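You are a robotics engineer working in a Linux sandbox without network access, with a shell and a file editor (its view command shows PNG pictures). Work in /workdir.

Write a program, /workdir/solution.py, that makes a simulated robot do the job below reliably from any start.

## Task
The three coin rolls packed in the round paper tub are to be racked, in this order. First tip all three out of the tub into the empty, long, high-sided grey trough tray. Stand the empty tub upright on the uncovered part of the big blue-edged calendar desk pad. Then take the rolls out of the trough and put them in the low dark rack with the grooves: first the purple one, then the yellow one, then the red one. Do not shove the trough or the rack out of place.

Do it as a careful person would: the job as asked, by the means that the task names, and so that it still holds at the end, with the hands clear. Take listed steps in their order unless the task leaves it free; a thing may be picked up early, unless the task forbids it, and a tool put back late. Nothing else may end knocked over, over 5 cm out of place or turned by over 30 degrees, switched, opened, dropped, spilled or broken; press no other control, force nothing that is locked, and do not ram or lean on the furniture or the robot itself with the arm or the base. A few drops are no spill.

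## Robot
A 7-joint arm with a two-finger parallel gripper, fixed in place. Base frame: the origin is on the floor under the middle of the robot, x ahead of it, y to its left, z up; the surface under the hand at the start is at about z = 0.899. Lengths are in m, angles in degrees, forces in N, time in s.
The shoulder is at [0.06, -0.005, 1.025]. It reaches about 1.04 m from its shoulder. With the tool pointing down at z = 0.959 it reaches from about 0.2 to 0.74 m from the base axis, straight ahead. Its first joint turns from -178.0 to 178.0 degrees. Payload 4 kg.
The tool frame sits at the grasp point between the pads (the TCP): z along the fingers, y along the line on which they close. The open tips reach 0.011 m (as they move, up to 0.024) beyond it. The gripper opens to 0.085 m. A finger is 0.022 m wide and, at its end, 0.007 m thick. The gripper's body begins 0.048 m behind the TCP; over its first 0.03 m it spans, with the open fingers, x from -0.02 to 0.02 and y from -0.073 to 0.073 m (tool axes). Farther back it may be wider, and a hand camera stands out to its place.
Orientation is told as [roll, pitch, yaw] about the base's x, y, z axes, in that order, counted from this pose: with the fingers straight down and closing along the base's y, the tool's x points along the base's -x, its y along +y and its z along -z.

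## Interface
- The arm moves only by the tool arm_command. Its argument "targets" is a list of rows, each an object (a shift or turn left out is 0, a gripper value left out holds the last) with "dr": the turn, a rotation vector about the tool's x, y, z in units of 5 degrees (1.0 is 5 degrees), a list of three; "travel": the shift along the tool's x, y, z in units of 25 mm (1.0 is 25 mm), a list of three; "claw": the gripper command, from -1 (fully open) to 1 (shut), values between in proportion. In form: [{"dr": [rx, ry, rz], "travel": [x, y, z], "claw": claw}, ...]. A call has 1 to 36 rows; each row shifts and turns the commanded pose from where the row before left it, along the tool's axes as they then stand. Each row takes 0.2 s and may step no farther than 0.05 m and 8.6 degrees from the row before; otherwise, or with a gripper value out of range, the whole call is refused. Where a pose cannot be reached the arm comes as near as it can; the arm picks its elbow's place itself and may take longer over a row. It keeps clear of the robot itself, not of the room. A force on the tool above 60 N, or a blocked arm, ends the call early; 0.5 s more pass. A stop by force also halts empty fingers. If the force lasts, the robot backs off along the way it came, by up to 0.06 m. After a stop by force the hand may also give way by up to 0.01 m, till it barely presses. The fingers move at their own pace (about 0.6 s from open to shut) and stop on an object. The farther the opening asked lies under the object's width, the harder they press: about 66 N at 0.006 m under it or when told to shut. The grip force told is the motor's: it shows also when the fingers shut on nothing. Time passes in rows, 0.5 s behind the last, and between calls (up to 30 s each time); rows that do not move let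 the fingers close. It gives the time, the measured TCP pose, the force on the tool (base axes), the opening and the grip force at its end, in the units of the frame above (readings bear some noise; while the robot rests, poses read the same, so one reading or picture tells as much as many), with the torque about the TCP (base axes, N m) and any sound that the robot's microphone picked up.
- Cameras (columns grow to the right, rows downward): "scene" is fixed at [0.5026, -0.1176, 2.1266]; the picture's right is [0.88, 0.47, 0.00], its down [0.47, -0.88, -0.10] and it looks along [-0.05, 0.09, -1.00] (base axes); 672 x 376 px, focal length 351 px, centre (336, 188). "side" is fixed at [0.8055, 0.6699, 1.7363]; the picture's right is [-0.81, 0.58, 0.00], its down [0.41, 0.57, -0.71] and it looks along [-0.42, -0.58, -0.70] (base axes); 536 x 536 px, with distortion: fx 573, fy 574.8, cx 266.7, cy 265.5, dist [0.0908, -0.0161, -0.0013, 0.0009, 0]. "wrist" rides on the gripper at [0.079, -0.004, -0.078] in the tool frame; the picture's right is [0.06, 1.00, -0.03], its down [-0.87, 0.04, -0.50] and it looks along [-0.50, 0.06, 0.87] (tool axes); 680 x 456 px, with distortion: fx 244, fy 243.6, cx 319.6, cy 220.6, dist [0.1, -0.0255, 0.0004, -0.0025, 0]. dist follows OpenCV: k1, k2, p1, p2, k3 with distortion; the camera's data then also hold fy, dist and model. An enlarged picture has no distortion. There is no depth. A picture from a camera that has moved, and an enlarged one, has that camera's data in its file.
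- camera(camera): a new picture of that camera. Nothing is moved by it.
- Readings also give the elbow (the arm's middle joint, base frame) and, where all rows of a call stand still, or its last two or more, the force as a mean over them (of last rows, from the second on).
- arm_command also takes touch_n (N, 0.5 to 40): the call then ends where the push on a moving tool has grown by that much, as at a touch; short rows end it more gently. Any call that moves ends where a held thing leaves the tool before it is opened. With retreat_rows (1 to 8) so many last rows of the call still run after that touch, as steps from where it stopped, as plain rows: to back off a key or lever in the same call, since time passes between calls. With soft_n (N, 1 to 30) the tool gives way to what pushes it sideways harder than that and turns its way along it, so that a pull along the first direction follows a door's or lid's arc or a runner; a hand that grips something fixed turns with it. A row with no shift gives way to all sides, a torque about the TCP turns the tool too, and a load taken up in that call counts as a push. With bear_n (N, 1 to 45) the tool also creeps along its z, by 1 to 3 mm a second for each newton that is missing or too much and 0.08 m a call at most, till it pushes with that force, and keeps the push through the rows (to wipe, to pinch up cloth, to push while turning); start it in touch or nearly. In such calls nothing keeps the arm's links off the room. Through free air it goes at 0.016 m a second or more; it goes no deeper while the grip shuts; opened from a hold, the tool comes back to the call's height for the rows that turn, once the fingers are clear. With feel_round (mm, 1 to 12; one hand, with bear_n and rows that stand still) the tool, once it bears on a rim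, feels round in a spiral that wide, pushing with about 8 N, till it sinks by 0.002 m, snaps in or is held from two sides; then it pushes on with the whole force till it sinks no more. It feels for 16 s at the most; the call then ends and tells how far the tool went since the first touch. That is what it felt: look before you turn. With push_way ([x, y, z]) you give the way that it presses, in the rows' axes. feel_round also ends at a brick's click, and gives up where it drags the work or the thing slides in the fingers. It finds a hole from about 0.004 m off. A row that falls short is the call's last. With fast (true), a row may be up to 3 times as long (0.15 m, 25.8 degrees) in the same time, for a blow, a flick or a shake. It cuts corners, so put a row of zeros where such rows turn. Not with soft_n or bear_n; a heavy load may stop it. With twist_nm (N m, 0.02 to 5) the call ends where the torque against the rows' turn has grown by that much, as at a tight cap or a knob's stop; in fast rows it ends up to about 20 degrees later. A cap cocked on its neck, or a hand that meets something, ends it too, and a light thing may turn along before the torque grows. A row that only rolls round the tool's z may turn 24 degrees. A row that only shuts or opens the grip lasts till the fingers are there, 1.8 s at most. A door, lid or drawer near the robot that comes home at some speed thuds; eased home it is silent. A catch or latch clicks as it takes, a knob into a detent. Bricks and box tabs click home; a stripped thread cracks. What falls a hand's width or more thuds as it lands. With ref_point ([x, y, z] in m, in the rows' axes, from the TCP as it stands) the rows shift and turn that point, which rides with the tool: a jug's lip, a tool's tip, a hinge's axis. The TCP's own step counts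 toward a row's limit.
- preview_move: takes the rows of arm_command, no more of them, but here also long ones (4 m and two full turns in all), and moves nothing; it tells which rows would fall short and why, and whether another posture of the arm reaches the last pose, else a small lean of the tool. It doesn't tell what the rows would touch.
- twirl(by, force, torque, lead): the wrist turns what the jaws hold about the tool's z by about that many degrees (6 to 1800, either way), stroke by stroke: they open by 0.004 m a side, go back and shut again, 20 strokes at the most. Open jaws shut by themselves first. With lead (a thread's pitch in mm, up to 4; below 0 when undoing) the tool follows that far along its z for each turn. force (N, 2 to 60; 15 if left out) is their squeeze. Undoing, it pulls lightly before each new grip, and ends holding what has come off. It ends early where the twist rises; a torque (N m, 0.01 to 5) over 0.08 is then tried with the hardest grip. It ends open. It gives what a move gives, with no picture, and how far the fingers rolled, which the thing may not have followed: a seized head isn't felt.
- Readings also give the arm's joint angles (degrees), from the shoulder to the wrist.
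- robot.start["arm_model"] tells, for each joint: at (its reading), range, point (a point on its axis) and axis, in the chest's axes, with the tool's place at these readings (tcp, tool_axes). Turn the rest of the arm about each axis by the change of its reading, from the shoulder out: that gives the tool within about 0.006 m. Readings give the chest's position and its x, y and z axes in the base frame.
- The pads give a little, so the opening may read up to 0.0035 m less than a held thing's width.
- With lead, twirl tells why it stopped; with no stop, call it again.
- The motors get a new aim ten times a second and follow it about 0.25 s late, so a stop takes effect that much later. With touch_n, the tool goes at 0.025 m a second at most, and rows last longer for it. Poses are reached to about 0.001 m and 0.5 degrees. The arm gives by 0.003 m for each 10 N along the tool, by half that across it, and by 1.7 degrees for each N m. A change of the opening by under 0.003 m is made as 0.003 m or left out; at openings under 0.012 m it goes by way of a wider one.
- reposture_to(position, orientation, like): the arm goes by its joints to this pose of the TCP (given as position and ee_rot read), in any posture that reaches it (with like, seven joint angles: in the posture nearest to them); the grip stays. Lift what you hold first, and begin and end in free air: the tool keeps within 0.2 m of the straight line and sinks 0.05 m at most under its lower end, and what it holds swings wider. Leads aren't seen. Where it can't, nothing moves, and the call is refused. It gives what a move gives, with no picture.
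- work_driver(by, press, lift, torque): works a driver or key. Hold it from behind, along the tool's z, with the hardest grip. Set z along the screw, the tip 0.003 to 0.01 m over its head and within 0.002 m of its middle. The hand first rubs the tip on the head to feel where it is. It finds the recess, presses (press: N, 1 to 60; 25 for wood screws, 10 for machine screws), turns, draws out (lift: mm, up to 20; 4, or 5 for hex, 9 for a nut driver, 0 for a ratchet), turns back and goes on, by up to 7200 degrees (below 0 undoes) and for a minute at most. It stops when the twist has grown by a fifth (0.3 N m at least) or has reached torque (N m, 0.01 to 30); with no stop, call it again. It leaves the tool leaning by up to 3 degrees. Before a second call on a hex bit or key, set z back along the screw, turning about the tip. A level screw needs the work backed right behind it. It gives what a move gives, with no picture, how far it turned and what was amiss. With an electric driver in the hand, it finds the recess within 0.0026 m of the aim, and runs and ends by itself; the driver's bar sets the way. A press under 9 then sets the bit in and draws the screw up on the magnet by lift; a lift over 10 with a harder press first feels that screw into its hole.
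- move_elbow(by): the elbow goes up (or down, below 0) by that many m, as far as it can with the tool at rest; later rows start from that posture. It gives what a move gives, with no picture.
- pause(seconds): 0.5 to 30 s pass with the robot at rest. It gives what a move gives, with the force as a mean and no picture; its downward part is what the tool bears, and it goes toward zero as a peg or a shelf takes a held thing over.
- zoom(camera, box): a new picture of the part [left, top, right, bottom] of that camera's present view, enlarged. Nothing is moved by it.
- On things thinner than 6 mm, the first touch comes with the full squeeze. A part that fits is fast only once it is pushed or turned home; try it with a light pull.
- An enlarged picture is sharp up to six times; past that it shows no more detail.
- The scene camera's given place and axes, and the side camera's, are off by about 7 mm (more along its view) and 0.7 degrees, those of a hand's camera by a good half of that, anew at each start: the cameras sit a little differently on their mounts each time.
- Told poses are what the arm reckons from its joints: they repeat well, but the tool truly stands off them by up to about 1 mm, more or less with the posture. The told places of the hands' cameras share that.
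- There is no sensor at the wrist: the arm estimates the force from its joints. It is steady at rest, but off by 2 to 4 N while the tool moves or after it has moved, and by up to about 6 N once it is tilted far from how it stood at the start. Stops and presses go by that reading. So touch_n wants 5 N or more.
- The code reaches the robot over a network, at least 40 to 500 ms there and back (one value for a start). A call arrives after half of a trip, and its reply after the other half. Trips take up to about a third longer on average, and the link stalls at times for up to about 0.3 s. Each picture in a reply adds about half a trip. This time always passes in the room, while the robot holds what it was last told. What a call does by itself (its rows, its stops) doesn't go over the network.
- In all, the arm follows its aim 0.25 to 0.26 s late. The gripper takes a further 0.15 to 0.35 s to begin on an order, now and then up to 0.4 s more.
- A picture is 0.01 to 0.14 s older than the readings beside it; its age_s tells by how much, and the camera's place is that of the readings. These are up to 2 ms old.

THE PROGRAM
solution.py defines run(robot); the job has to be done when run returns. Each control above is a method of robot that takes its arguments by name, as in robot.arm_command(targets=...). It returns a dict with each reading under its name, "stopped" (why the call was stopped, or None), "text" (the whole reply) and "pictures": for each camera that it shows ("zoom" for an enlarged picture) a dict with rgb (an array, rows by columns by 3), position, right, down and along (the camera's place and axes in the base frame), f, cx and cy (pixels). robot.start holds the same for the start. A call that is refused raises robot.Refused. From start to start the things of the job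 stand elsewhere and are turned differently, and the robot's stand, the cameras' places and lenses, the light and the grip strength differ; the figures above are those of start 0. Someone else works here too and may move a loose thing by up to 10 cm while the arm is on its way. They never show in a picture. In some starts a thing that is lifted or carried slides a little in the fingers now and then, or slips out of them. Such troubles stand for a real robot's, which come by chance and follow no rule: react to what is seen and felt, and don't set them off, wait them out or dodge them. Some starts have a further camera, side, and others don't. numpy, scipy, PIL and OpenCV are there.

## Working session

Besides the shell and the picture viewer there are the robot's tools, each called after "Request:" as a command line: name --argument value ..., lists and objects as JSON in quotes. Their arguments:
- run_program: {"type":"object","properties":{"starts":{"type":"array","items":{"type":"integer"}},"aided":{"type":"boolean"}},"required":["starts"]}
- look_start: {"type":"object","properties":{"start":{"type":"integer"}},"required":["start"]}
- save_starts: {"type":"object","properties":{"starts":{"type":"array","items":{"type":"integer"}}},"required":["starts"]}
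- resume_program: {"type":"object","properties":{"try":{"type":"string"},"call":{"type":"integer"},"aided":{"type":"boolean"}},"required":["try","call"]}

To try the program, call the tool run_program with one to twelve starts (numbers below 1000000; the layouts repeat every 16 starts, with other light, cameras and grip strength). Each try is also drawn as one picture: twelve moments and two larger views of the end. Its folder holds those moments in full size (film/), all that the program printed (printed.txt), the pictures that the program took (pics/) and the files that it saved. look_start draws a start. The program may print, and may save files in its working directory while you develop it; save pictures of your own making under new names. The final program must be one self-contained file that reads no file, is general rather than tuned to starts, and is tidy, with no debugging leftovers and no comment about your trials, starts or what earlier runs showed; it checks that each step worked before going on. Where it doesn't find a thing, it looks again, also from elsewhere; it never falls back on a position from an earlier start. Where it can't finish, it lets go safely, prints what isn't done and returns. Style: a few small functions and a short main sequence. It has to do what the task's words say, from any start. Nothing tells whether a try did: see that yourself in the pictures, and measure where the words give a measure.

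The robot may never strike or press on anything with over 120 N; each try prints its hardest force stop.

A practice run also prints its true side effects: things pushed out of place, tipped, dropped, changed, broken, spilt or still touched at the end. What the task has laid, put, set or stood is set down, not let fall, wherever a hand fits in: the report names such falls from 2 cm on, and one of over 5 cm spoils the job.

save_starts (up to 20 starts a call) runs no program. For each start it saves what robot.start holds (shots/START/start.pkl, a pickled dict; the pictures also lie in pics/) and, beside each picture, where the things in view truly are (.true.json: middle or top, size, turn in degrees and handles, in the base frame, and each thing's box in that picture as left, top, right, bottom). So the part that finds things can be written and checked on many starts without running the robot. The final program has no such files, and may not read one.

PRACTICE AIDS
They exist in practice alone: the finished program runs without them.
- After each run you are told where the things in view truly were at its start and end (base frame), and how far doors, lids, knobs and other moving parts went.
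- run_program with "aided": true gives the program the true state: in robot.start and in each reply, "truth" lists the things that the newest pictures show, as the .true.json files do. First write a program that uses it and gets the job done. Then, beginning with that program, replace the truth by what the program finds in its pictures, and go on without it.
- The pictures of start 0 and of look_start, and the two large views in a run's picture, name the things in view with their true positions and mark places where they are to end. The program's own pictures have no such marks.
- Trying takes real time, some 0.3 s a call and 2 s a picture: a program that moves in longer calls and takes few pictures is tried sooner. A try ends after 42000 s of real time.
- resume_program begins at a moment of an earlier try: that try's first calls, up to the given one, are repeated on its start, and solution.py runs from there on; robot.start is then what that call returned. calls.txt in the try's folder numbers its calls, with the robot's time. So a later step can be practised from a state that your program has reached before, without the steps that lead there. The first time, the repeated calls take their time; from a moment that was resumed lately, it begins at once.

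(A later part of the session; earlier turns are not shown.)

Request:
run_program --starts '[310000,310001,310002,310003,310005,310007,310008,310009,310010,310012,310014,310015]'

```text
start 310000: the program ran to its end; ended at 266 s after 178 calls; force stops 0; side effects: none; picture: runs/049_start310000/film.png
truly, at the start (base frame, m): paper tub middle [0.472, 0.217, 0.934], turned -92.0 degrees; narrow tray middle [0.402, 0.0, 0.924], turned 16.0 degrees; desk pad top [0.463, 0.399, 0.902], turned -88.0 degrees; two euro coin roll middle [0.488, 0.218, 0.916], turned 94.0 degrees; coin roll tray middle [0.441, -0.396, 0.908], turned 87.0 degrees; one euro coin roll middle [0.457, 0.218, 0.915], turned -87.0 degrees; five cent coin roll middle [0.471, 0.216, 0.933], turned -86.0 degrees; player card middle [0.558, 0.021, 0.947], turned -99.0 degrees; comma key middle [0.583, -0.134, 0.918], slid to -0.0 (shut 0.0, open 0.002); zero key middle [0.582, -0.106, 0.918], slid to -0.0 (shut 0.0, open 0.002); equals key middle [0.584, -0.162, 0.918], slid to -0.0 (shut 0.0, open 0.002); plus key middle [0.585, -0.19, 0.918], slid to -0.0 (shut 0.0, open 0.002); player card middle [0.594, 0.015, 0.947], turned -99.0 degrees; two key middle [0.609, -0.133, 0.918], slid to -0.0 (shut 0.0, open 0.002); one key middle [0.608, -0.105, 0.918], slid to -0.0 (shut 0.0, open 0.002); three key middle [0.61, -0.161, 0.918], slid to -0.0 (shut 0.0, open 0.002)
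truly, at the end (base frame, m): paper tub middle [0.489, 0.404, 0.937], turned -132.0 degrees; narrow tray middle [0.403, -0.002, 0.924], turned 16.0 degrees; desk pad top [0.463, 0.399, 0.902], turned -88.0 degrees; two euro coin roll middle [0.443, -0.378, 0.917], turned -2.0 degrees; coin roll tray middle [0.441, -0.396, 0.908], turned 87.0 degrees; one euro coin roll middle [0.439, -0.409, 0.915], turned 177.0 degrees; five cent coin roll middle [0.444, -0.335, 0.914], turned 178.0 degrees; ten euro banknote middle [0.619, -0.256, 0.904], its own corners [[0.557, -0.293, 0.903], [0.684, -0.285, 0.903], [0.68, -0.218, 0.903], [0.553, -0.226, 0.903]], 100% lying open; plus key middle [0.585, -0.19, 0.918], slid to -0.0 (shut 0.0, open 0.002); equals key middle [0.584, -0.162, 0.918], slid to -0.0 (shut 0.0, open 0.002); minus key middle [0.611, -0.189, 0.918], slid to -0.0 (shut 0.0, open 0.002); receipt pad middle [0.646, -0.556, 0.902], turned -103.0 degrees; three key middle [0.61, -0.161, 0.918], slid to -0.0 (shut 0.0, open 0.002); comma key middle [0.583, -0.134, 0.918], slid to -0.0 (shut 0.0, open 0.002); times key middle [0.637, -0.188, 0.918], slid to -0.0 (shut 0.0, open 0.002); two key middle [0.609, -0.133, 0.918], slid to -0.0 (shut 0.0, open 0.002)
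truly, parts that move: comma key slides from 0 (shut) to 2 (open) mm: -0 at the start, -0 to -0 on the way, -0 at the end; zero key slides from 0 (shut) to 2 (open) mm: -0 at the start, -0 to -0 on the way, -0 at the end; equals key slides from 0 (shut) to 2 (open) mm: -0 at the start, -0 to -0 on the way, -0 at the end; plus key slides from 0 (shut) to 2 (open) mm: -0 at the start, -0 to -0 on the way, -0 at the end; two key slides from 0 (shut) to 2 (open) mm: -0 at the start, -0 to -0 on the way, -0 at the end; one key slides from 0 (shut) to 2 (open) mm: -0 at the start, -0 to -0 on the way, -0 at the end; three key slides from 0 (shut) to 2 (open) mm: -0 at the start, -0 to -0 on the way, -0 at the end; pay out key slides from 0 (shut) to 2 (open) mm: -0 at the start, -0 to -0 on the way, -0 at the end

start 310001: the program ran to its end; ended at 656 s after 518 calls; force stops 0; side effects: roll tray was pushed out of place; picture: runs/049_start310001/film.png
truly, at the start (base frame, m): paper tub middle [0.531, 0.15, 0.933], turned -77.0 degrees; narrow tray middle [0.468, -0.068, 0.922], turned -7.0 degrees; desk pad top [0.536, 0.336, 0.901], turned -94.0 degrees; two euro coin roll middle [0.545, 0.153, 0.915], turned 103.0 degrees; coin roll tray middle [0.393, -0.59, 0.907], turned 98.0 degrees; one euro coin roll middle [0.518, 0.147, 0.914], turned 103.0 degrees; five cent coin roll middle [0.53, 0.15, 0.933], turned -77.0 degrees; player card middle [0.601, -0.083, 0.946], turned -88.0 degrees; player card middle [0.637, -0.082, 0.946], turned -88.0 degrees; zero key middle [0.599, -0.179, 0.917], slid to -0.0 (shut 0.0, open 0.002); ok key middle [0.646, 0.041, 0.931], slid to -0.0 (shut 0.0, open 0.002); player card middle [0.673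, -0.081, 0.946], turned -88.0 degrees; comma key middle [0.597, -0.206, 0.917], slid to -0.0 (shut 0.0, open 0.002); one key middle [0.625, -0.181, 0.917], slid to -0.0 (shut 0.0, open 0.002); equals key middle [0.595, -0.234, 0.917], slid to -0.0 (shut 0.0, open 0.002); pay out key middle [0.65, 0.092, 0.931], slid to -0.0 (shut 0.0, open 0.002)
truly, at the end (base frame, m): paper tub middle [0.573, 0.362, 0.936], turned -128.0 degrees; narrow tray middle [0.474, -0.304, 0.922], turned 5.0 degrees; desk pad top [0.536, 0.336, 0.901], turned -94.0 degrees; two euro coin roll middle [0.389, -0.601, 0.915], turned 5.0 degrees; coin roll tray middle [0.392, -0.614, 0.907], turned 95.0 degrees; one euro coin roll middle [0.388, -0.565, 0.914], turned 5.0 degrees; five cent coin roll middle [0.467, -0.441, 0.913], turned -175.0 degrees; plus key middle [0.593, -0.262, 0.917], slid to -0.0 (shut 0.0, open 0.002); ten euro banknote middle [0.624, -0.333, 0.903], its own corners [[0.56, -0.364, 0.902], [0.686, -0.369, 0.902], [0.689, -0.302, 0.902], [0.562, -0.298, 0.902]], 100% lying open; minus key middle [0.619, -0.264, 0.917], slid to -0.0 (shut 0.0, open 0.002); equals key middle [0.595, -0.234, 0.917], slid to -0.0 (shut 0.0, open 0.002); three key middle [0.621, -0.236, 0.917], slid to -0.0 (shut 0.0, open 0.002); times key middle [0.645, -0.266, 0.917], slid to -0.0 (shut 0.0, open 0.002); comma key middle [0.597, -0.206, 0.917], slid to -0.0 (shut 0.0, open 0.002); six key middle [0.647, -0.238, 0.917], slid to -0.0 (shut 0.0, open 0.002); clear key middle [0.671, -0.268, 0.917], slid to -0.0 (shut 0.0, open 0.002)
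truly, parts that move: zero key slides from 0 (shut) to 2 (open) mm: -0 at the start, -0 to -0 on the way, -0 at the end; ok key slides from 0 (shut) to 2 (open) mm: -0 at the start, -0 to -0 on the way, -0 at the end; comma key slides from 0 (shut) to 2 (open) mm: -0 at the start, -0 to -0 on the way, -0 at the end; one key slides from 0 (shut) to 2 (open) mm: -0 at the start, -0 to -0 on the way, -0 at the end; equals key slides from 0 (shut) to 2 (open) mm: -0 at the start, -0 to -0 on the way, -0 at the end; pay out key slides from 0 (shut) to 2 (open) mm: -0 at the start, -0 to -0 on the way, -0 at the end; plus five key slides from 0 (shut) to 2 (open) mm: -0 at the start, -0 to -0 on the way, -0 at the end; plus ten key slides from 0 (shut) to 2 (open) mm: -0 at the start, -0 to -0 on the way, -0 at the end
What the hand held slipped out at 231 s.
What the hand held slipped out at 330 s.
What the hand held slipped out at 358 s.
What the hand held slipped out at 415 s.
What the hand held slipped out at 444 s.
What the hand held slipped out at 473 s.
What the hand held slipped out at 562 s.
What the hand held slipped out at 592 s.
What the hand held slipped out at 622 s.
What the hand held slipped out at 651 s.
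Stopped: the red roll could not be racked. Not done: racking the rolls.

start 310002: the program ran to its end; ended at 328 s after 186 calls; force stops 0; side effects: none; picture: runs/049_start310002/film.png
truly, at the start (base frame, m): paper tub middle [0.537, 0.134, 0.925], turned -85.0 degrees; narrow tray middle [0.483, -0.114, 0.914], turned 5.0 degrees; desk pad top [0.545, 0.324, 0.893], turned -89.0 degrees; two euro coin roll middle [0.551, 0.135, 0.907], turned 95.0 degrees; coin roll tray middle [0.496, -0.624, 0.899], turned 108.0 degrees; one euro coin roll middle [0.523, 0.132, 0.906], turned 95.0 degrees; five cent coin roll middle [0.535, 0.133, 0.925], turned -85.0 degrees; player card middle [0.63, -0.094, 0.938], turned -79.0 degrees; player card middle [0.666, -0.087, 0.938], turned -79.0 degrees; ok key middle [0.68, 0.039, 0.923], slid to -0.0 (shut 0.0, open 0.002); pay out key middle [0.679, 0.091, 0.923], slid to -0.0 (shut 0.0, open 0.002); player card middle [0.701, -0.08, 0.938], turned -79.0 degrees; plus ten key middle [0.718, 0.039, 0.923], slid to -0.0 (shut 0.0, open 0.002); plus five key middle [0.717, 0.091, 0.923], slid to -0.0 (shut 0.0, open 0.002); zero key middle [0.653, -0.183, 0.909], slid to -0.0 (shut 0.0, open 0.002); card rack middle [0.699, -0.081, 0.903], turned -79.0 degrees
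truly, at the end (base frame, m): paper tub middle [0.554, 0.335, 0.928], turned -135.0 degrees; narrow tray middle [0.483, -0.114, 0.914], turned 5.0 degrees; desk pad top [0.545, 0.324, 0.893], turned -89.0 degrees; two euro coin roll middle [0.478, -0.567, 0.907], turned 17.0 degrees; coin roll tray middle [0.496, -0.624, 0.899], turned 108.0 degrees; one euro coin roll middle [0.465, -0.531, 0.906], turned 19.0 degrees; five cent coin roll middle [0.49, -0.606, 0.905], turned -162.0 degrees; receipt pad middle [0.667, -0.597, 0.893], turned -71.0 degrees; bell button middle [0.67, -0.75, 0.95], slid to -0.0 (shut 0.0, open 0.005); desk bell middle [0.67, -0.75, 0.915], turned -89.0 degrees; ink pad middle [0.799, -0.759, 0.898], turned -89.0 degrees; rubber stamp middle [0.814, -0.644, 0.929], turned -81.0 degrees; ten euro banknote middle [0.686, -0.334, 0.895], its own corners [[0.624, -0.37, 0.894], [0.75, -0.365, 0.894], [0.748, -0.298, 0.894], [0.621, -0.303, 0.894]], 100% lying open; plus key middle [0.653, -0.267, 0.909], slid to -0.0 (shut 0.0, open 0.002)
truly, parts that move: ok key slides from 0 (shut) to 2 (open) mm: -0 at the start, -0 to -0 on the way, -0 at the end; pay out key slides from 0 (shut) to 2 (open) mm: -0 at the start, -0 to -0 on the way, -0 at the end; plus ten key slides from 0 (shut) to 2 (open) mm: -0 at the start, -0 to -0 on the way, -0 at the end; plus five key slides from 0 (shut) to 2 (open) mm: -0 at the start, -0 to -0 on the way, -0 at the end; zero key slides from 0 (shut) to 2 (open) mm: -0 at the start, -0 to -0 on the way, -0 at the end; comma key slides from 0 (shut) to 2 (open) mm: -0 at the start, -0 to -0 on the way, -0 at the end; equals key slides from 0 (shut) to 2 (open) mm: -0 at the start, -0 to -0 on the way,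 -0 at the end; one key slides from 0 (shut) to 2 (open) mm: -0 at the start, -0 to -0 on the way, -0 at the end

start 310003: the program ran to its end; ended at 260 s after 179 calls; force stops 0; side effects: none; picture: runs/049_start310003/film.png
truly, at the start (base frame, m): paper tub middle [0.535, 0.14, 0.938], turned -99.0 degrees; narrow tray middle [0.482, -0.081, 0.927], turned -6.0 degrees; desk pad top [0.56, 0.327, 0.906], turned -95.0 degrees; two euro coin roll middle [0.553, 0.137, 0.92], turned 86.0 degrees; coin roll tray middle [0.416, -0.57, 0.912], turned 71.0 degrees; one euro coin roll middle [0.522, 0.142, 0.919], turned 81.0 degrees; five cent coin roll middle [0.535, 0.14, 0.936], turned -95.0 degrees; pay out key middle [0.669, 0.082, 0.936], slid to -0.0 (shut 0.0, open 0.002); ok key middle [0.664, 0.03, 0.936], slid to -0.0 (shut 0.0, open 0.002)
truly, at the end (base frame, m): paper tub middle [0.571, 0.344, 0.941], turned -139.0 degrees; narrow tray middle [0.482, -0.083, 0.927], turned -6.0 degrees; desk pad top [0.56, 0.327, 0.906], turned -95.0 degrees; two euro coin roll middle [0.422, -0.554, 0.92], turned -19.0 degrees; coin roll tray middle [0.416, -0.57, 0.912], turned 71.0 degrees; one euro coin roll middle [0.433, -0.519, 0.919], turned -19.0 degrees; five cent coin roll middle [0.447, -0.477, 0.918], turned 161.0 degrees; bell button middle [0.574, -0.754, 0.963], slid to -0.0 (shut 0.0, open 0.005); receipt pad middle [0.622, -0.633, 0.906], turned -83.0 degrees; desk bell middle [0.574, -0.754, 0.928], turned -95.0 degrees; ten euro banknote middle [0.633, -0.341, 0.908], its own corners [[0.567, -0.371, 0.907], [0.694, -0.379, 0.907], [0.698, -0.312, 0.907], [0.572, -0.304, 0.907]], 100% lying open; plus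 key middle [0.607, -0.272, 0.922], slid to -0.0 (shut 0.0, open 0.002); rubber stamp middle [0.728, -0.663, 0.942], turned -87.0 degrees; minus key middle [0.633, -0.274, 0.922], slid to -0.0 (shut 0.0, open 0.002); ink pad middle [0.702, -0.776, 0.911], turned -95.0 degrees; equals key middle [0.61, -0.244, 0.922], slid to -0.0 (shut 0.0, open 0.002)
truly, parts that move: pay out key slides from 0 (shut) to 2 (open) mm: -0 at the start, -0 to -0 on the way, -0 at the end; ok key slides from 0 (shut) to 2 (open) mm: -0 at the start, -0 to -0 on the way, -0 at the end; plus five key slides from 0 (shut) to 2 (open) mm: -0 at the start, -0 to -0 on the way, -0 at the end; plus ten key slides from 0 (shut) to 2 (open) mm: -0 at the start, -0 to -0 on the way, -0 at the end; zero key slides from 0 (shut) to 2 (open) mm: -0 at the start, -0 to -0 on the way, -0 at the end; comma key slides from 0 (shut) to 2 (open) mm: -0 at the start, -0 to -0 on the way, -0 at the end; one key slides from 0 (shut) to 2 (open) mm: -0 at the start, -0 to -0 on the way, -0 at the end; equals key slides from 0 (shut) to 2 (open) mm: -0 at the start, -0 to -0 on the way, -0 at the end

start 310005: the program ran to its end; ended at 335 s after 228 calls; force stops 0; side effects: none; picture: runs/049_start310005/film.png
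truly, at the start (base frame, m): paper tub middle [0.499, 0.175, 0.93], turned -83.0 degrees; narrow tray middle [0.398, -0.088, 0.92], turned -177.0 degrees; desk pad top [0.501, 0.358, 0.898], turned -93.0 degrees; two euro coin roll middle [0.513, 0.173, 0.912], turned 95.0 degrees; coin roll tray middle [0.405, -0.419, 0.904], turned -102.0 degrees; one euro coin roll middle [0.486, 0.173, 0.911], turned 97.0 degrees; five cent coin roll middle [0.494, 0.177, 0.932], turned 90.0 degrees; player card middle [0.594, -0.049, 0.943], turned -93.0 degrees; zero key middle [0.566, -0.145, 0.915], slid to -0.0 (shut 0.0, open 0.002); comma key middle [0.563, -0.173, 0.915], slid to -0.0 (shut 0.0, open 0.002); equals key middle [0.56, -0.201, 0.915], slid to -0.0 (shut 0.0, open 0.002); player card middle [0.63, -0.051, 0.943], turned -93.0 degrees; one key middle [0.592, -0.148, 0.915], slid to -0.0 (shut 0.0, open 0.002); plus key middle [0.557, -0.229, 0.915], slid to -0.0 (shut 0.0, open 0.002); two key middle [0.589, -0.176, 0.915], slid to -0.0 (shut 0.0, open 0.002); three key middle [0.586, -0.204, 0.915], slid to -0.0 (shut 0.0, open 0.002)
truly, at the end (base frame, m): paper tub middle [0.508, 0.372, 0.933], turned -119.0 degrees; narrow tray middle [0.398, -0.088, 0.92], turned -177.0 degrees; desk pad top [0.501, 0.358, 0.898], turned -93.0 degrees; two euro coin roll middle [0.408, -0.402, 0.913], turned -12.0 degrees; coin roll tray middle [0.405, -0.419, 0.904], turned -102.0 degrees; one euro coin roll middle [0.401, -0.438, 0.912], turned -12.0 degrees; five cent coin roll middle [0.416, -0.364, 0.911], turned -12.0 degrees; plus key middle [0.557, -0.229, 0.915], slid to -0.0 (shut 0.0, open 0.002); ten euro banknote middle [0.6, -0.307, 0.9], its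 own corners [[0.535, -0.339, 0.9], [0.662, -0.342, 0.9], [0.664, -0.275, 0.9], [0.537, -0.272, 0.9]], 100% lying open; minus key middle [0.583, -0.232, 0.915], slid to -0.0 (shut 0.0, open 0.002); equals key middle [0.56, -0.201, 0.915], slid to -0.0 (shut 0.0, open 0.002); times key middle [0.609, -0.235, 0.915], slid to -0.0 (shut 0.0, open 0.002); three key middle [0.586, -0.204, 0.915], slid to -0.0 (shut 0.0, open 0.002); receipt pad middle [0.593, -0.6, 0.898], turned -139.0 degrees; comma key middle [0.563, -0.173, 0.915], slid to -0.0 (shut 0.0, open 0.002); six key middle [0.612, -0.207, 0.915], slid to -0.0 (shut 0.0, open 0.002)
truly, parts that move: zero key slides from 0 (shut) to 2 (open) mm: -0 at the start, -0 to -0 on the way, -0 at the end; comma key slides from 0 (shut) to 2 (open) mm: -0 at the start, -0 to -0 on the way, -0 at the end; equals key slides from 0 (shut) to 2 (open) mm: -0 at the start, -0 to -0 on the way, -0 at the end; one key slides from 0 (shut) to 2 (open) mm: -0 at the start, -0 to -0 on the way, -0 at the end; plus key slides from 0 (shut) to 2 (open) mm: -0 at the start, -0 to -0 on the way, -0 at the end; two key slides from 0 (shut) to 2 (open) mm: -0 at the start, -0 to -0 on the way, -0 at the end; three key slides from 0 (shut) to 2 (open) mm: -0 at the start, -0 to -0 on the way, -0 at the end; pay out key slides from 0 (shut) to 2 (open) mm: -0 at the start, -0 to -0 on the way, -0 at the end

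start 310007: the program ran to its end; ended at 277 s after 181 calls; force stops 0; side effects: none; picture: runs/049_start310007/film.png
truly, at the start (base frame, m): paper tub middle [0.477, 0.179, 0.929], turned -84.0 degrees; narrow tray middle [0.393, -0.056, 0.919], turned 8.0 degrees; desk pad top [0.452, 0.367, 0.898], turned -83.0 degrees; two euro coin roll middle [0.491, 0.181, 0.911], turned 95.0 degrees; coin roll tray middle [0.511, -0.576, 0.904], turned -85.0 degrees; one euro coin roll middle [0.461, 0.176, 0.91], turned 95.0 degrees; five cent coin roll middle [0.474, 0.179, 0.929], turned -85.0 degrees; player card middle [0.57, -0.027, 0.942], turned -77.0 degrees; player card middle [0.605, -0.019, 0.942], turned -77.0 degrees; player card middle [0.64, -0.011, 0.942], turned -77.0 degrees; zero key middle [0.589, -0.126, 0.914], slid to -0.0 (shut 0.0, open 0.002); comma key middle [0.594, -0.154, 0.914], slid to -0.0 (shut 0.0, open 0.002); one key middle [0.615, -0.122, 0.914], slid to -0.0 (shut 0.0, open 0.002); ok key middle [0.615, 0.098, 0.928], slid to -0.0 (shut 0.0, open 0.002); equals key middle [0.598, -0.182, 0.914], slid to -0.0 (shut 0.0, open 0.002); two key middle [0.619, -0.15, 0.914], slid to -0.0 (shut 0.0, open 0.002)
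truly, at the end (base frame, m): paper tub middle [0.46, 0.389, 0.932], turned -122.0 degrees; narrow tray middle [0.393, -0.057, 0.919], turned 8.0 degrees; desk pad top [0.452, 0.367, 0.898], turned -83.0 degrees; two euro coin roll middle [0.506, -0.52, 0.912], turned 5.0 degrees; coin roll tray middle [0.511, -0.576, 0.904], turned -85.0 degrees; one euro coin roll middle [0.511, -0.557, 0.911], turned 5.0 degrees; five cent coin roll middle [0.504, -0.48, 0.91], turned 5.0 degrees; desk bell middle [0.688, -0.688, 0.92], turned -83.0 degrees; receipt pad middle [0.696, -0.478, 0.898], turned -113.0 degrees; rubber stamp middle [0.82, -0.567, 0.934], turned -75.0 degrees; ink pad middle [0.818, -0.683, 0.903], turned -83.0 degrees; ten euro banknote middle [0.661, -0.272, 0.899], its own corners [[0.603, -0.314, 0.899], [0.728, -0.296, 0.899], [0.719, -0.23, 0.899], [0.593, -0.248, 0.899]], 100% lying open; plus key middle [0.602, -0.209, 0.914], slid to -0.0 (shut 0.0, open 0.002); minus key middle [0.628, -0.205, 0.914], slid to -0.0 (shut 0.0, open 0.002); banknote tray middle [0.733, -0.264, 0.902], turned -83.0 degrees; equals key middle [0.598, -0.182, 0.914], slid to -0.0 (shut 0.0, open 0.002)
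truly, parts that move: zero key slides from 0 (shut) to 2 (open) mm: -0 at the start, -0 to -0 on the way, -0 at the end; comma key slides from 0 (shut) to 2 (open) mm: -0 at the start, -0 to -0 on the way, -0 at the end; one key slides from 0 (shut) to 2 (open) mm: -0 at the start, -0 to -0 on the way, -0 at the end; ok key slides from 0 (shut) to 2 (open) mm: -0 at the start, -0 to -0 on the way, -0 at the end; equals key slides from 0 (shut) to 2 (open) mm: -0 at the start, -0 to -0 on the way, -0 at the end; two key slides from 0 (shut) to 2 (open) mm: -0 at the start, -0 to -0 on the way, -0 at the end; pay out key slides from 0 (shut) to 2 (open) mm: -0 at the start, -0 to -0 on the way, -0 at the end; plus five key slides from 0 (shut) to 2 (open) mm: -0 at the start, -0 to -0 on the way, -0 at the end

start 310008: the program ran to its end; ended at 262 s after 178 calls; force stops 0; side effects: none; picture: runs/049_start310008/film.png
truly, at the start (base frame, m): paper tub middle [0.501, 0.171, 0.942], turned -106.0 degrees; narrow tray middle [0.415, -0.054, 0.932], turned -168.0 degrees; desk pad top [0.49, 0.355, 0.91], turned -89.0 degrees; two euro coin roll middle [0.514, 0.168, 0.924], turned 74.0 degrees; coin roll tray middle [0.385, -0.404, 0.916], turned -68.0 degrees; one euro coin roll middle [0.488, 0.175, 0.923], turned 74.0 degrees; five cent coin roll middle [0.499, 0.172, 0.942], turned -106.0 degrees; mug middle [0.383, 0.618, 0.952], turned 130.0 degrees
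truly, at the end (base frame, m): paper tub middle [0.514, 0.373, 0.945], turned -129.0 degrees; narrow tray middle [0.415, -0.055, 0.932], turned -168.0 degrees; desk pad top [0.49, 0.355, 0.91], turned -89.0 degrees; two euro coin roll middle [0.379, -0.38, 0.924], turned 22.0 degrees; coin roll tray middle [0.385, -0.404, 0.916], turned -68.0 degrees; one euro coin roll middle [0.39, -0.421, 0.923], turned 22.0 degrees; five cent coin roll middle [0.362, -0.35, 0.922], turned -158.0 degrees; plus key middle [0.6, -0.236, 0.927], slid to -0.0 (shut 0.0, open 0.002); ten euro banknote middle [0.632, -0.303, 0.912], its own corners [[0.57, -0.339, 0.911], [0.697, -0.334, 0.911], [0.695, -0.267, 0.911], [0.568, -0.272, 0.911]], 100% lying open; equals key middle [0.599, -0.208, 0.927], slid to -0.0 (shut 0.0, open 0.002); minus key middle [0.626, -0.236, 0.927], slid to -0.0 (shut 0.0, open 0.002); receipt pad middle [0.67, -0.533, 0.91], turned -46.0 degrees; comma key middle [0.599, -0.18, 0.927], slid to -0.0 (shut 0.0, open 0.002); three key middle [0.625, -0.208, 0.927], slid to -0.0 (shut 0.0, open 0.002); times key middle [0.652, -0.236, 0.927], slid to -0.0 (shut 0.0, open 0.002); zero key middle [0.599, -0.152, 0.927], slid to -0.0 (shut 0.0, open 0.002)
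truly, parts that move: pay out key slides from 0 (shut) to 2 (open) mm: -0 at the start, -0 to -0 on the way, -0 at the end; plus five key slides from 0 (shut) to 2 (open) mm: -0 at the start, -0 to -0 on the way, -0 at the end; ok key slides from 0 (shut) to 2 (open) mm: -0 at the start, -0 to -0 on the way, -0 at the end; plus ten key slides from 0 (shut) to 2 (open) mm: -0 at the start, -0 to -0 on the way, -0 at the end; zero key slides from 0 (shut) to 2 (open) mm: -0 at the start, -0 to -0 on the way, -0 at the end; comma key slides from 0 (shut) to 2 (open) mm: -0 at the start, -0 to -0 on the way, -0 at the end; one key slides from 0 (shut) to 2 (open) mm: -0 at the start, -0 to -0 on the way, -0 at the end; equals key slides from 0 (shut) to 2 (open) mm: -0 at the start, -0 to -0 on the way, -0 at the end

start 310009: the program ran to its end; ended at 255 s after 181 calls; force stops 0; side effects: none; picture: runs/049_start310009/film.png
truly, at the start (base frame, m): paper tub middle [0.493, 0.175, 0.927], turned -78.0 degrees; narrow tray middle [0.493, -0.052, 0.917], turned 12.0 degrees; desk pad top [0.478, 0.354, 0.895], turned -83.0 degrees; two euro coin roll middle [0.507, 0.178, 0.909], turned 102.0 degrees; coin roll tray middle [0.502, -0.405, 0.901], turned 88.0 degrees; one euro coin roll middle [0.479, 0.172, 0.908], turned 102.0 degrees; five cent coin roll middle [0.491, 0.174, 0.927], turned -78.0 degrees
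truly, at the end (base frame, m): paper tub middle [0.454, 0.364, 0.93], turned -126.0 degrees; narrow tray middle [0.494, -0.053, 0.917], turned 13.0 degrees; desk pad top [0.478, 0.354, 0.895], turned -83.0 degrees; two euro coin roll middle [0.503, -0.39, 0.91], turned -1.0 degrees; coin roll tray middle [0.502, -0.405, 0.901], turned 88.0 degrees; one euro coin roll middle [0.501, -0.423, 0.908], turned -2.0 degrees; five cent coin roll middle [0.504, -0.342, 0.908], turned 178.0 degrees; plus key middle [0.647, -0.212, 0.912], slid to -0.0 (shut 0.0, open 0.002); ten euro banknote middle [0.692, -0.284, 0.897], its own corners [[0.634, -0.326, 0.897], [0.759, -0.308, 0.897], [0.75, -0.241, 0.897], [0.624, -0.26, 0.897]], 100% lying open; equals key middle [0.643, -0.184, 0.912], slid to -0.0 (shut 0.0, open 0.002); minus key middle [0.673, -0.209, 0.912], slid to -0.0 (shut 0.0, open 0.002); comma key middle [0.64, -0.157, 0.912], slid to -0.0 (shut 0.0, open 0.002); three key middle [0.669, -0.181, 0.912], slid to -0.0 (shut 0.0, open 0.002); times key middle [0.698, -0.206, 0.912], slid to -0.0 (shut 0.0, open 0.002); receipt pad middle [0.693, -0.599, 0.895], turned -89.0 degrees; two key middle [0.665, -0.153, 0.912], slid to -0.0 (shut 0.0, open 0.002)
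truly, parts that move: pay out key slides from 0 (shut) to 2 (open) mm: -0 at the start, -0 to -0 on the way, -0 at the end; plus five key slides from 0 (shut) to 2 (open) mm: -0 at the start, -0 to -0 on the way, -0 at the end; ok key slides from 0 (shut) to 2 (open) mm: -0 at the start, -0 to -0 on the way, -0 at the end; plus ten key slides from 0 (shut) to 2 (open) mm: -0 at the start, -0 to -0 on the way, -0 at the end; zero key slides from 0 (shut) to 2 (open) mm: -0 at the start, -0 to -0 on the way, -0 at the end; comma key slides from 0 (shut) to 2 (open) mm: -0 at the start, -0 to -0 on the way, -0 at the end; one key slides from 0 (shut) to 2 (open) mm: -0 at the start, -0 to -0 on the way, -0 at the end; equals key slides from 0 (shut) to 2 (open) mm: -0 at the start, -0 to -0 on the way, -0 at the end

start 310010: the program ran to its end; ended at 366 s after 203 calls; force stops 0; side effects: none; picture: runs/049_start310010/film.png
truly, at the start (base frame, m): paper tub middle [0.452, 0.166, 0.943], turned -73.0 degrees; narrow tray middle [0.393, -0.018, 0.933], turned 100.0 degrees; desk pad top [0.446, 0.344, 0.912], turned -85.0 degrees; two euro coin roll middle [0.465, 0.17, 0.925], turned 107.0 degrees; coin roll tray middle [0.486, -0.384, 0.918], turned -81.0 degrees; one euro coin roll middle [0.439, 0.162, 0.924], turned 107.0 degrees; five cent coin roll middle [0.45, 0.165, 0.944], turned -73.0 degrees; pay out key middle [0.599, 0.123, 0.942], slid to -0.0 (shut 0.0, open 0.002); ok key middle [0.604, 0.071, 0.942], slid to -0.0 (shut 0.0, open 0.002); plus five key middle [0.637, 0.127, 0.942], slid to -0.0 (shut 0.0, open 0.002); desk pad middle [0.47, 0.522, 0.91], turned -85.0 degrees; mug middle [0.318, 0.597, 0.953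], turned 134.0 degrees; plus ten key middle [0.642, 0.075, 0.942], slid to -0.0 (shut 0.0, open 0.002)
truly, at the end (base frame, m): paper tub middle [0.421, 0.335, 0.946], turned -126.0 degrees; narrow tray middle [0.394, -0.032, 0.933], turned 100.0 degrees; desk pad top [0.446, 0.344, 0.912], turned -85.0 degrees; two euro coin roll middle [0.484, -0.363, 0.926], turned 10.0 degrees; coin roll tray middle [0.486, -0.384, 0.918], turned -81.0 degrees; one euro coin roll middle [0.478, -0.33, 0.925], turned 9.0 degrees; five cent coin roll middle [0.491, -0.402, 0.924], turned -171.0 degrees; ten euro banknote middle [0.642, -0.3, 0.913], its own corners [[0.583, -0.34, 0.913], [0.709, -0.325, 0.913], [0.701, -0.259, 0.913], [0.575, -0.274, 0.913]], 100% lying open; plus key middle [0.615, -0.232, 0.928], slid to -0.0 (shut 0.0, open 0.002); equals key middle [0.612, -0.205, 0.928], slid to -0.0 (shut 0.0, open 0.002); minus key middle [0.641, -0.229, 0.928], slid to -0.0 (shut 0.0, open 0.002); comma key middle [0.609, -0.177, 0.928], slid to -0.0 (shut 0.0, open 0.002); three key middle [0.638, -0.202, 0.928], slid to -0.0 (shut 0.0, open 0.002); times key middle [0.667, -0.226, 0.928], slid to -0.0 (shut 0.0, open 0.002); zero key middle [0.605, -0.149, 0.928], slid to -0.0 (shut 0.0, open 0.002); two key middle [0.635, -0.174, 0.928], slid to -0.0 (shut 0.0, open 0.002)
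truly, parts that move: pay out key slides from 0 (shut) to 2 (open) mm: -0 at the start, -0 to -0 on the way, -0 at the end; ok key slides from 0 (shut) to 2 (open) mm: -0 at the start, -0 to -0 on the way, -0 at the end; plus five key slides from 0 (shut) to 2 (open) mm: -0 at the start, -0 to -0 on the way, -0 at the end; plus ten key slides from 0 (shut) to 2 (open) mm: -0 at the start, -0 to -0 on the way, -0 at the end; zero key slides from 0 (shut) to 2 (open) mm: -0 at the start, -0 to -0 on the way, -0 at the end; comma key slides from 0 (shut) to 2 (open) mm: -0 at the start, -0 to -0 on the way, -0 at the end; one key slides from 0 (shut) to 2 (open) mm: -0 at the start, -0 to -0 on the way, -0 at the end; plus key slides from 0 (shut) to 2 (open) mm: -0 at the start, -0 to -0 on the way, -0 at the end

start 310012: the program ran to its end; ended at 365 s after 179 calls; force stops 0; side effects: none; picture: runs/049_start310012/film.png
truly, at the start (base frame, m): paper tub middle [0.495, 0.183, 0.935], turned -68.0 degrees; narrow tray middle [0.42, -0.083, 0.925], turned 91.0 degrees; desk pad top [0.482, 0.368, 0.903], turned -86.0 degrees; two euro coin roll middle [0.508, 0.189, 0.917], turned 112.0 degrees; coin roll tray middle [0.503, -0.555, 0.909], turned -75.0 degrees; one euro coin roll middle [0.479, 0.176, 0.916], turned 108.0 degrees; five cent coin roll middle [0.492, 0.173, 0.937], turned 128.0 degrees; player card middle [0.621, -0.009, 0.948], turned -91.0 degrees; zero key middle [0.618, -0.132, 0.919], slid to -0.0 (shut 0.0, open 0.002); comma key middle [0.62, -0.16, 0.919], slid to -0.0 (shut 0.0, open 0.002); equals key middle [0.622, -0.188, 0.92], slid to -0.0 (shut 0.0, open 0.002); player card middle [0.657, -0.01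, 0.948], turned -91.0 degrees; one key middle [0.644, -0.13, 0.919], slid to -0.0 (shut 0.0, open 0.002); plus key middle [0.624, -0.216, 0.919], slid to -0.0 (shut 0.0, open 0.002); two key middle [0.646, -0.158, 0.919], slid to -0.0 (shut 0.0, open 0.002); three key middle [0.648, -0.186, 0.919], slid to -0.0 (shut 0.0, open 0.002)
truly, at the end (base frame, m): paper tub middle [0.476, 0.379, 0.938], turned -139.0 degrees; narrow tray middle [0.42, -0.086, 0.925], turned 91.0 degrees; desk pad top [0.482, 0.368, 0.903], turned -86.0 degrees; two euro coin roll middle [0.5, -0.535, 0.918], turned 15.0 degrees; coin roll tray middle [0.503, -0.555, 0.909], turned -75.0 degrees; one euro coin roll middle [0.49, -0.5, 0.916], turned 15.0 degrees; five cent coin roll middle [0.478, -0.463, 0.915], turned 15.0 degrees; receipt pad middle [0.686, -0.547, 0.903], turned -62.0 degrees; desk bell middle [0.668, -0.697, 0.926], turned -86.0 degrees; rubber stamp middle [0.806, -0.583, 0.939], turned -78.0 degrees; ink pad middle [0.798, -0.698, 0.908], turned -86.0 degrees; ten euro banknote middle [0.66, -0.281, 0.905], its own corners [[0.6, -0.32, 0.904], [0.727, -0.308, 0.904], [0.72, -0.241, 0.904], [0.594, -0.253, 0.904]], 100% lying open; plus key middle [0.624, -0.216, 0.919], slid to -0.0 (shut 0.0, open 0.002); minus key middle [0.65, -0.214, 0.919], slid to -0.0 (shut 0.0, open 0.002); banknote tray middle [0.733, -0.276, 0.907], turned -86.0 degrees; equals key middle [0.622, -0.188, 0.92], slid to -0.0 (shut 0.0, open 0.002)
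truly, parts that move: zero key slides from 0 (shut) to 2 (open) mm: -0 at the start, -0 to -0 on the way, -0 at the end; comma key slides from 0 (shut) to 2 (open) mm: -0 at the start, -0 to -0 on the way, -0 at the end; equals key slides from 0 (shut) to 2 (open) mm: -0 at the start, -0 to -0 on the way, -0 at the end; one key slides from 0 (shut) to 2 (open) mm: -0 at the start, -0 to -0 on the way, -0 at the end; plus key slides from 0 (shut) to 2 (open) mm: -0 at the start, -0 to -0 on the way, -0 at the end; two key slides from 0 (shut) to 2 (open) mm: -0 at the start, -0 to -0 on the way, -0 at the end; three key slides from 0 (shut) to 2 (open) mm: -0 at the start, -0 to -0 on the way, -0 at the end; pay out key slides from 0 (shut) to 2 (open) mm: -0 at the start, -0 to -0 on the way, -0 at the end

start 310014: the program ran to its end; ended at 285 s after 206 calls; force stops 0; side effects: none; picture: runs/049_start310014/film.png
truly, at the start (base frame, m): paper tub middle [0.499, 0.083, 0.934], turned -85.0 degrees; narrow tray middle [0.394, -0.066, 0.924], turned 65.0 degrees; desk pad top [0.506, 0.265, 0.902], turned -96.0 degrees; two euro coin roll middle [0.513, 0.084, 0.916], turned 95.0 degrees; coin roll tray middle [0.321, -0.401, 0.908], turned 91.0 degrees; one euro coin roll middle [0.486, 0.082, 0.915], turned 95.0 degrees; five cent coin roll middle [0.497, 0.082, 0.934], turned -85.0 degrees; pay out key middle [0.614, 0.018, 0.933], slid to -0.0 (shut 0.0, open 0.002); ok key middle [0.609, -0.033, 0.933], slid to -0.0 (shut 0.0, open 0.002); plus five key middle [0.652, 0.015, 0.933], slid to -0.0 (shut 0.0, open 0.002); plus ten key middle [0.646, -0.037, 0.933], slid to -0.0 (shut 0.0, open 0.002); card terminal middle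 [0.679, -0.014, 0.927], turned -96.0 degrees; player card middle [0.588, -0.158, 0.947], turned -93.0 degrees; desk pad middle [0.564, 0.435, 0.901], turned -96.0 degrees; player card middle [0.624, -0.16, 0.947], turned -93.0 degrees
truly, at the end (base frame, m): paper tub middle [0.525, 0.285, 0.937], turned -138.0 degrees; narrow tray middle [0.392, -0.07, 0.924], turned 65.0 degrees; desk pad top [0.506, 0.265, 0.902], turned -96.0 degrees; two euro coin roll middle [0.32, -0.388, 0.917], turned 1.0 degrees; coin roll tray middle [0.321, -0.401, 0.908], turned 91.0 degrees; one euro coin roll middle [0.32, -0.348, 0.916], turned 1.0 degrees; five cent coin roll middle [0.319, -0.413, 0.915], turned -179.0 degrees; plus key middle [0.549, -0.335, 0.919], slid to -0.0 (shut 0.0, open 0.002); equals key middle [0.552, -0.307, 0.919], slid to -0.0 (shut 0.0, open 0.002); ten euro banknote middle [0.574, -0.405, 0.904], its own corners [[0.508, -0.433, 0.904], [0.635, -0.443, 0.904], [0.64, -0.376, 0.904], [0.513, -0.367, 0.904]], 100% lying open; comma key middle [0.555, -0.279, 0.919], slid to -0.0 (shut 0.0, open 0.002); minus key middle [0.575, -0.337, 0.919], slid to -0.0 (shut 0.0, open 0.002); three key middle [0.578, -0.31, 0.919], slid to -0.0 (shut 0.0, open 0.002); receipt pad middle [0.501, -0.631, 0.902], turned -117.0 degrees; zero key middle [0.557, -0.251, 0.919], slid to -0.0 (shut 0.0, open 0.002); two key middle [0.58, -0.282, 0.919], slid to -0.0 (shut 0.0, open 0.002)
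truly, parts that move: pay out key slides from 0 (shut) to 2 (open) mm: -0 at the start, -0 to -0 on the way, -0 at the end; ok key slides from 0 (shut) to 2 (open) mm: -0 at the start, -0 to -0 on the way, -0 at the end; plus five key slides from 0 (shut) to 2 (open) mm: -0 at the start, -0 to -0 on the way, -0 at the end; plus ten key slides from 0 (shut) to 2 (open) mm: -0 at the start, -0 to -0 on the way, -0 at the end; zero key slides from 0 (shut) to 2 (open) mm: -0 at the start, -0 to -0 on the way, -0 at the end; comma key slides from 0 (shut) to 2 (open) mm: -0 at the start, -0 to -0 on the way, -0 at the end; one key slides from 0 (shut) to 2 (open) mm: -0 at the start, -0 to -0 on the way, -0 at the end; equals key slides from 0 (shut) to 2 (open) mm: -0 at the start, -0 to -0 on the way, -0 at the end
What the hand held slipped out at 241 s.

start 310015: the program ran to its end; ended at 325 s after 184 calls; force stops 0; side effects: none; picture: runs/049_start310015/film.png
truly, at the start (base frame, m): paper tub middle [0.546, 0.17, 0.925], turned -103.0 degrees; narrow tray middle [0.486, -0.051, 0.915], turned 3.0 degrees; desk pad top [0.55, 0.35, 0.894], turned -94.0 degrees; two euro coin roll middle [0.557, 0.167, 0.907], turned 82.0 degrees; coin roll tray middle [0.416, -0.442, 0.9], turned 109.0 degrees; one euro coin roll middle [0.53, 0.172, 0.906], turned 83.0 degrees; five cent coin roll middle [0.541, 0.172, 0.925], turned -97.0 degrees; comma key middle [0.613, -0.193, 0.91], slid to -0.0 (shut 0.0, open 0.002); equals key middle [0.611, -0.22, 0.91], slid to -0.0 (shut 0.0, open 0.002); zero key middle [0.615, -0.165, 0.91], slid to -0.0 (shut 0.0, open 0.002); plus key middle [0.609, -0.248, 0.91], slid to -0.0 (shut 0.0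, open 0.002); two key middle [0.639, -0.194, 0.91], slid to -0.0 (shut 0.0, open 0.002); three key middle [0.637, -0.222, 0.91], slid to -0.0 (shut 0.0, open 0.002); one key middle [0.641, -0.167, 0.91], slid to -0.0 (shut 0.0, open 0.002); minus key middle [0.635, -0.25, 0.91], slid to -0.0 (shut 0.0, open 0.002); player card middle [0.648, -0.043, 0.938], turned -101.0 degrees
truly, at the end (base frame, m): paper tub middle [0.576, 0.375, 0.928], turned -139.0 degrees; narrow tray middle [0.487, -0.051, 0.915], turned 3.0 degrees; desk pad top [0.55, 0.35, 0.894], turned -94.0 degrees; two euro coin roll middle [0.409, -0.423, 0.908], turned 19.0 degrees; coin roll tray middle [0.416, -0.442, 0.9], turned 109.0 degrees; one euro coin roll middle [0.423, -0.458, 0.906], turned 19.0 degrees; five cent coin roll middle [0.397, -0.384, 0.906], turned -162.0 degrees; receipt pad middle [0.634, -0.542, 0.894], turned -49.0 degrees; ten euro banknote middle [0.636, -0.318, 0.895], its own corners [[0.571, -0.348, 0.895], [0.698, -0.354, 0.895], [0.701, -0.287, 0.895], [0.574, -0.281, 0.895]], 100% lying open; plus key middle [0.609, -0.248, 0.91], slid to -0.0 (shut 0.0, open 0.002); bell button middle [0.586, -0.731, 0.95], slid to -0.0 (shut 0.0, open 0.005); minus key middle [0.635, -0.25, 0.91], slid to -0.0 (shut 0.0, open 0.002); equals key middle [0.611, -0.22, 0.91], slid to -0.0 (shut 0.0, open 0.002); desk bell middle [0.586, -0.731, 0.916], turned -94.0 degrees; three key middle [0.637, -0.222, 0.91], slid to -0.0 (shut 0.0, open 0.002); times key middle [0.661, -0.252, 0.91], slid to -0.0 (shut 0.0, open 0.002)
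truly, parts that move: comma key slides from 0 (shut) to 2 (open) mm: -0 at the start, -0 to -0 on the way, -0 at the end; equals key slides from 0 (shut) to 2 (open) mm: -0 at the start, -0 to -0 on the way, -0 at the end; zero key slides from 0 (shut) to 2 (open) mm: -0 at the start, -0 to -0 on the way, -0 at the end; plus key slides from 0 (shut) to 2 (open) mm: -0 at the start, -0 to -0 on the way, -0 at the end; two key slides from 0 (shut) to 2 (open) mm: -0 at the start, -0 to -0 on the way, -0 at the end; three key slides from 0 (shut) to 2 (open) mm: -0 at the start, -0 to -0 on the way, -0 at the end; one key slides from 0 (shut) to 2 (open) mm: -0 at the start, -0 to -0 on the way, -0 at the end; minus key slides from 0 (shut) to 2 (open) mm: -0 at the start, -0 to -0 on the way, -0 at the end
```

View /workdir/runs/049_start310001/film.png

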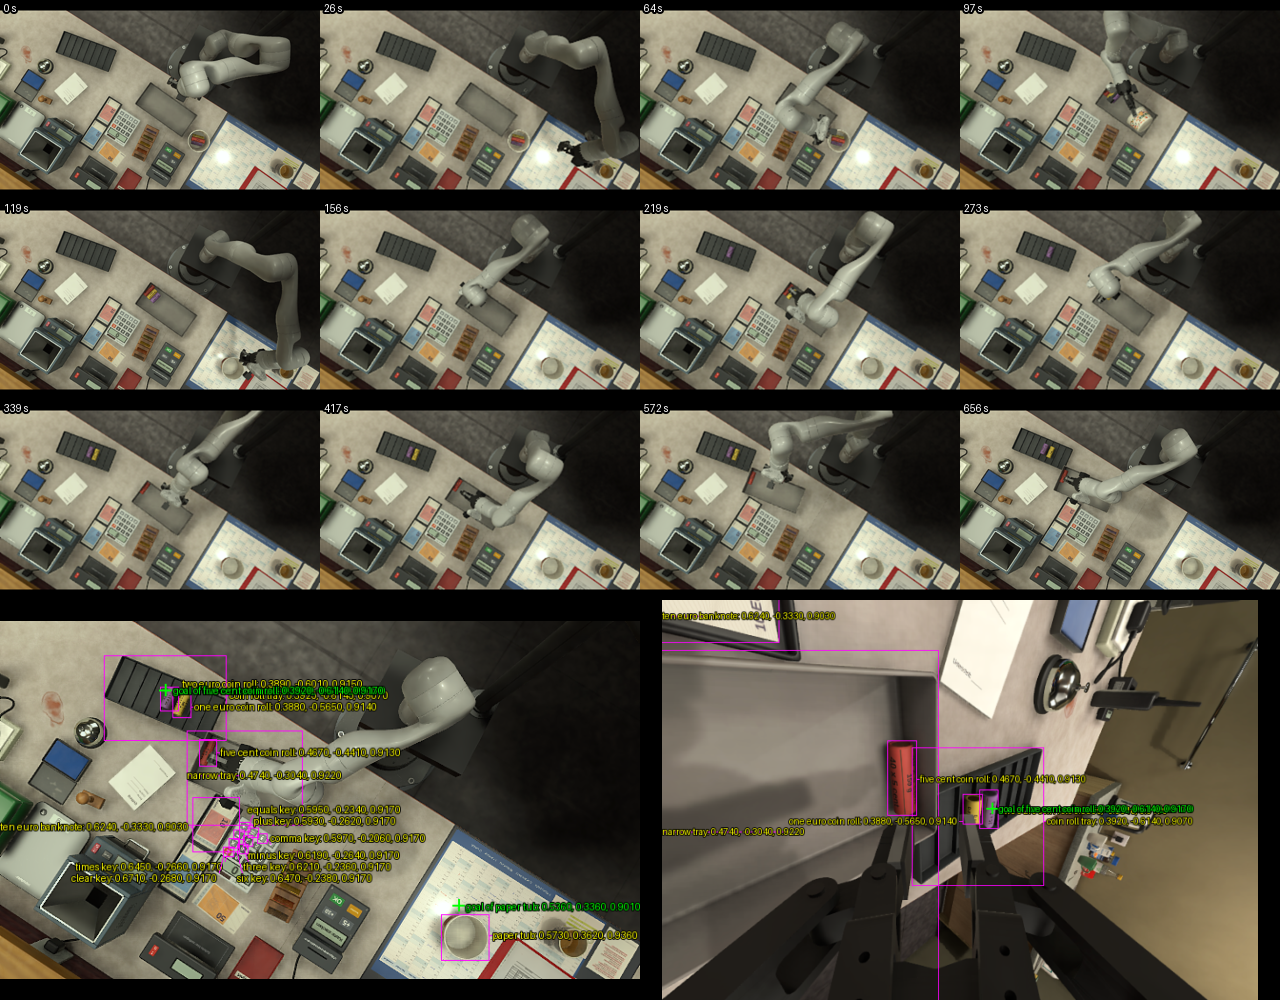

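```bash
cd /workdir/runs/049_start310001 && ls; ls pics | head -80 | tr '\n' ' '; echo; sed -n 135,215p calls.txt | cut -c1-220
```

```text
calls.txt
film
film.png
pics
printed.txt
solution.py
000_scene.json 000_scene.png 000_side.json 000_side.png 000_wrist.json 000_wrist.png 001_scene.json 001_scene.png 008_wrist.json 008_wrist.png 016_wrist.json 016_wrist.png 023_wrist.json 023_wrist.png 024_scene.json 024_scene.png 032_wrist.json 032_wrist.png 033_scene.json 033_scene.png 044_wrist.json 044_wrist.png 053_wrist.json 053_wrist.png 061_wrist.json 061_wrist.png 068_wrist.json 068_wrist.png 069_scene.json 069_scene.png 083_wrist.json 083_wrist.png 084_scene.json 084_scene.png 091_wrist.json 091_wrist.png 098_wrist.json 098_wrist.png 107_wrist.json 107_wrist.png 118_wrist.json 118_wrist.png 131_wrist.json 131_wrist.png 138_wrist.json 138_wrist.png 147_wrist.json 147_wrist.png 163_wrist.json 163_wrist.png 172_wrist.json 172_wrist.png 190_wrist.json 190_wrist.png 199_wrist.json 199_wrist.png 215_wrist.json 215_wrist.png 224_wrist.json 224_wrist.png 235_wrist.json 235_wrist.png 247_wrist.json 247_wrist.png 253_wrist.json 253_wrist.png 261_wrist.json 261_wrist.png 280_wrist.json 280_wrist.png 288_wrist.json 288_wrist.png 306_wrist.json 306_wrist.png 315_wrist.json 315_wrist.png 331_wrist.json 331_wrist.png 339_wrist.json 339_wrist.png 
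135 209.4 s preview_move
136 210.8 s arm_command
137 212.9 s reposture_to
138 213.0 s preview_move
139 214.2 s arm_command
140 214.3 s camera
141 215.7 s preview_move
142 216.7 s arm_command
143 218.8 s reposture_to
144 218.8 s preview_move
145 220.3 s arm_command
146 220.4 s preview_move
147 222.1 s arm_command
148 222.2 s camera
149 222.7 s preview_move
150 224.1 s arm_command
151 225.3 s arm_command
152 228.4 s arm_command
153 229.2 s arm_command
154 230.4 s arm_command
155 231.4 s arm_command
156 232.4 s arm_command
157 233.6 s arm_command
158 234.4 s arm_command
159 235.6 s arm_command
160 235.7 s preview_move
161 237.1 s arm_command
162 239.2 s reposture_to
163 239.2 s preview_move
164 240.4 s arm_command
165 240.6 s camera
166 242.0 s preview_move
167 243.0 s arm_command
168 245.0 s reposture_to
169 245.1 s preview_move
170 246.5 s arm_command
171 246.6 s preview_move
172 248.0 s arm_command
173 248.1 s camera
174 248.6 s preview_move
175 250.4 s arm_command
176 251.4 s arm_command
177 254.4 s arm_command
178 255.2 s arm_command
179 257.2 s arm_command
180 258.6 s arm_command
181 259.4 s arm_command
182 260.6 s arm_command
183 260.7 s preview_move
184 262.1 s arm_command
185 264.2 s reposture_to
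186 264.3 s preview_move
187 265.5 s arm_command
188 265.6 s camera
189 266.9 s preview_move
190 267.9 s arm_command
191 272.8 s reposture_to
192 272.9 s preview_move
193 274.3 s arm_command
194 274.4 s preview_move
195 276.3 s arm_command
196 276.4 s camera
197 276.9 s preview_move
198 277.7 s arm_command
199 278.8 s arm_command
200 281.8 s arm_command
201 282.7 s arm_command
202 284.4 s arm_command
203 286.0 s arm_command
204 286.1 s preview_move
205 289.5 s arm_command
206 289.6 s camera
207 290.6 s arm_command
208 292.9 s arm_command
209 293.9 s arm_command
210 294.7 s arm_command
211 295.9 s arm_command
212 296.0 s preview_move
213 297.4 s arm_command
214 303.2 s reposture_to
215 303.3 s preview_move
```

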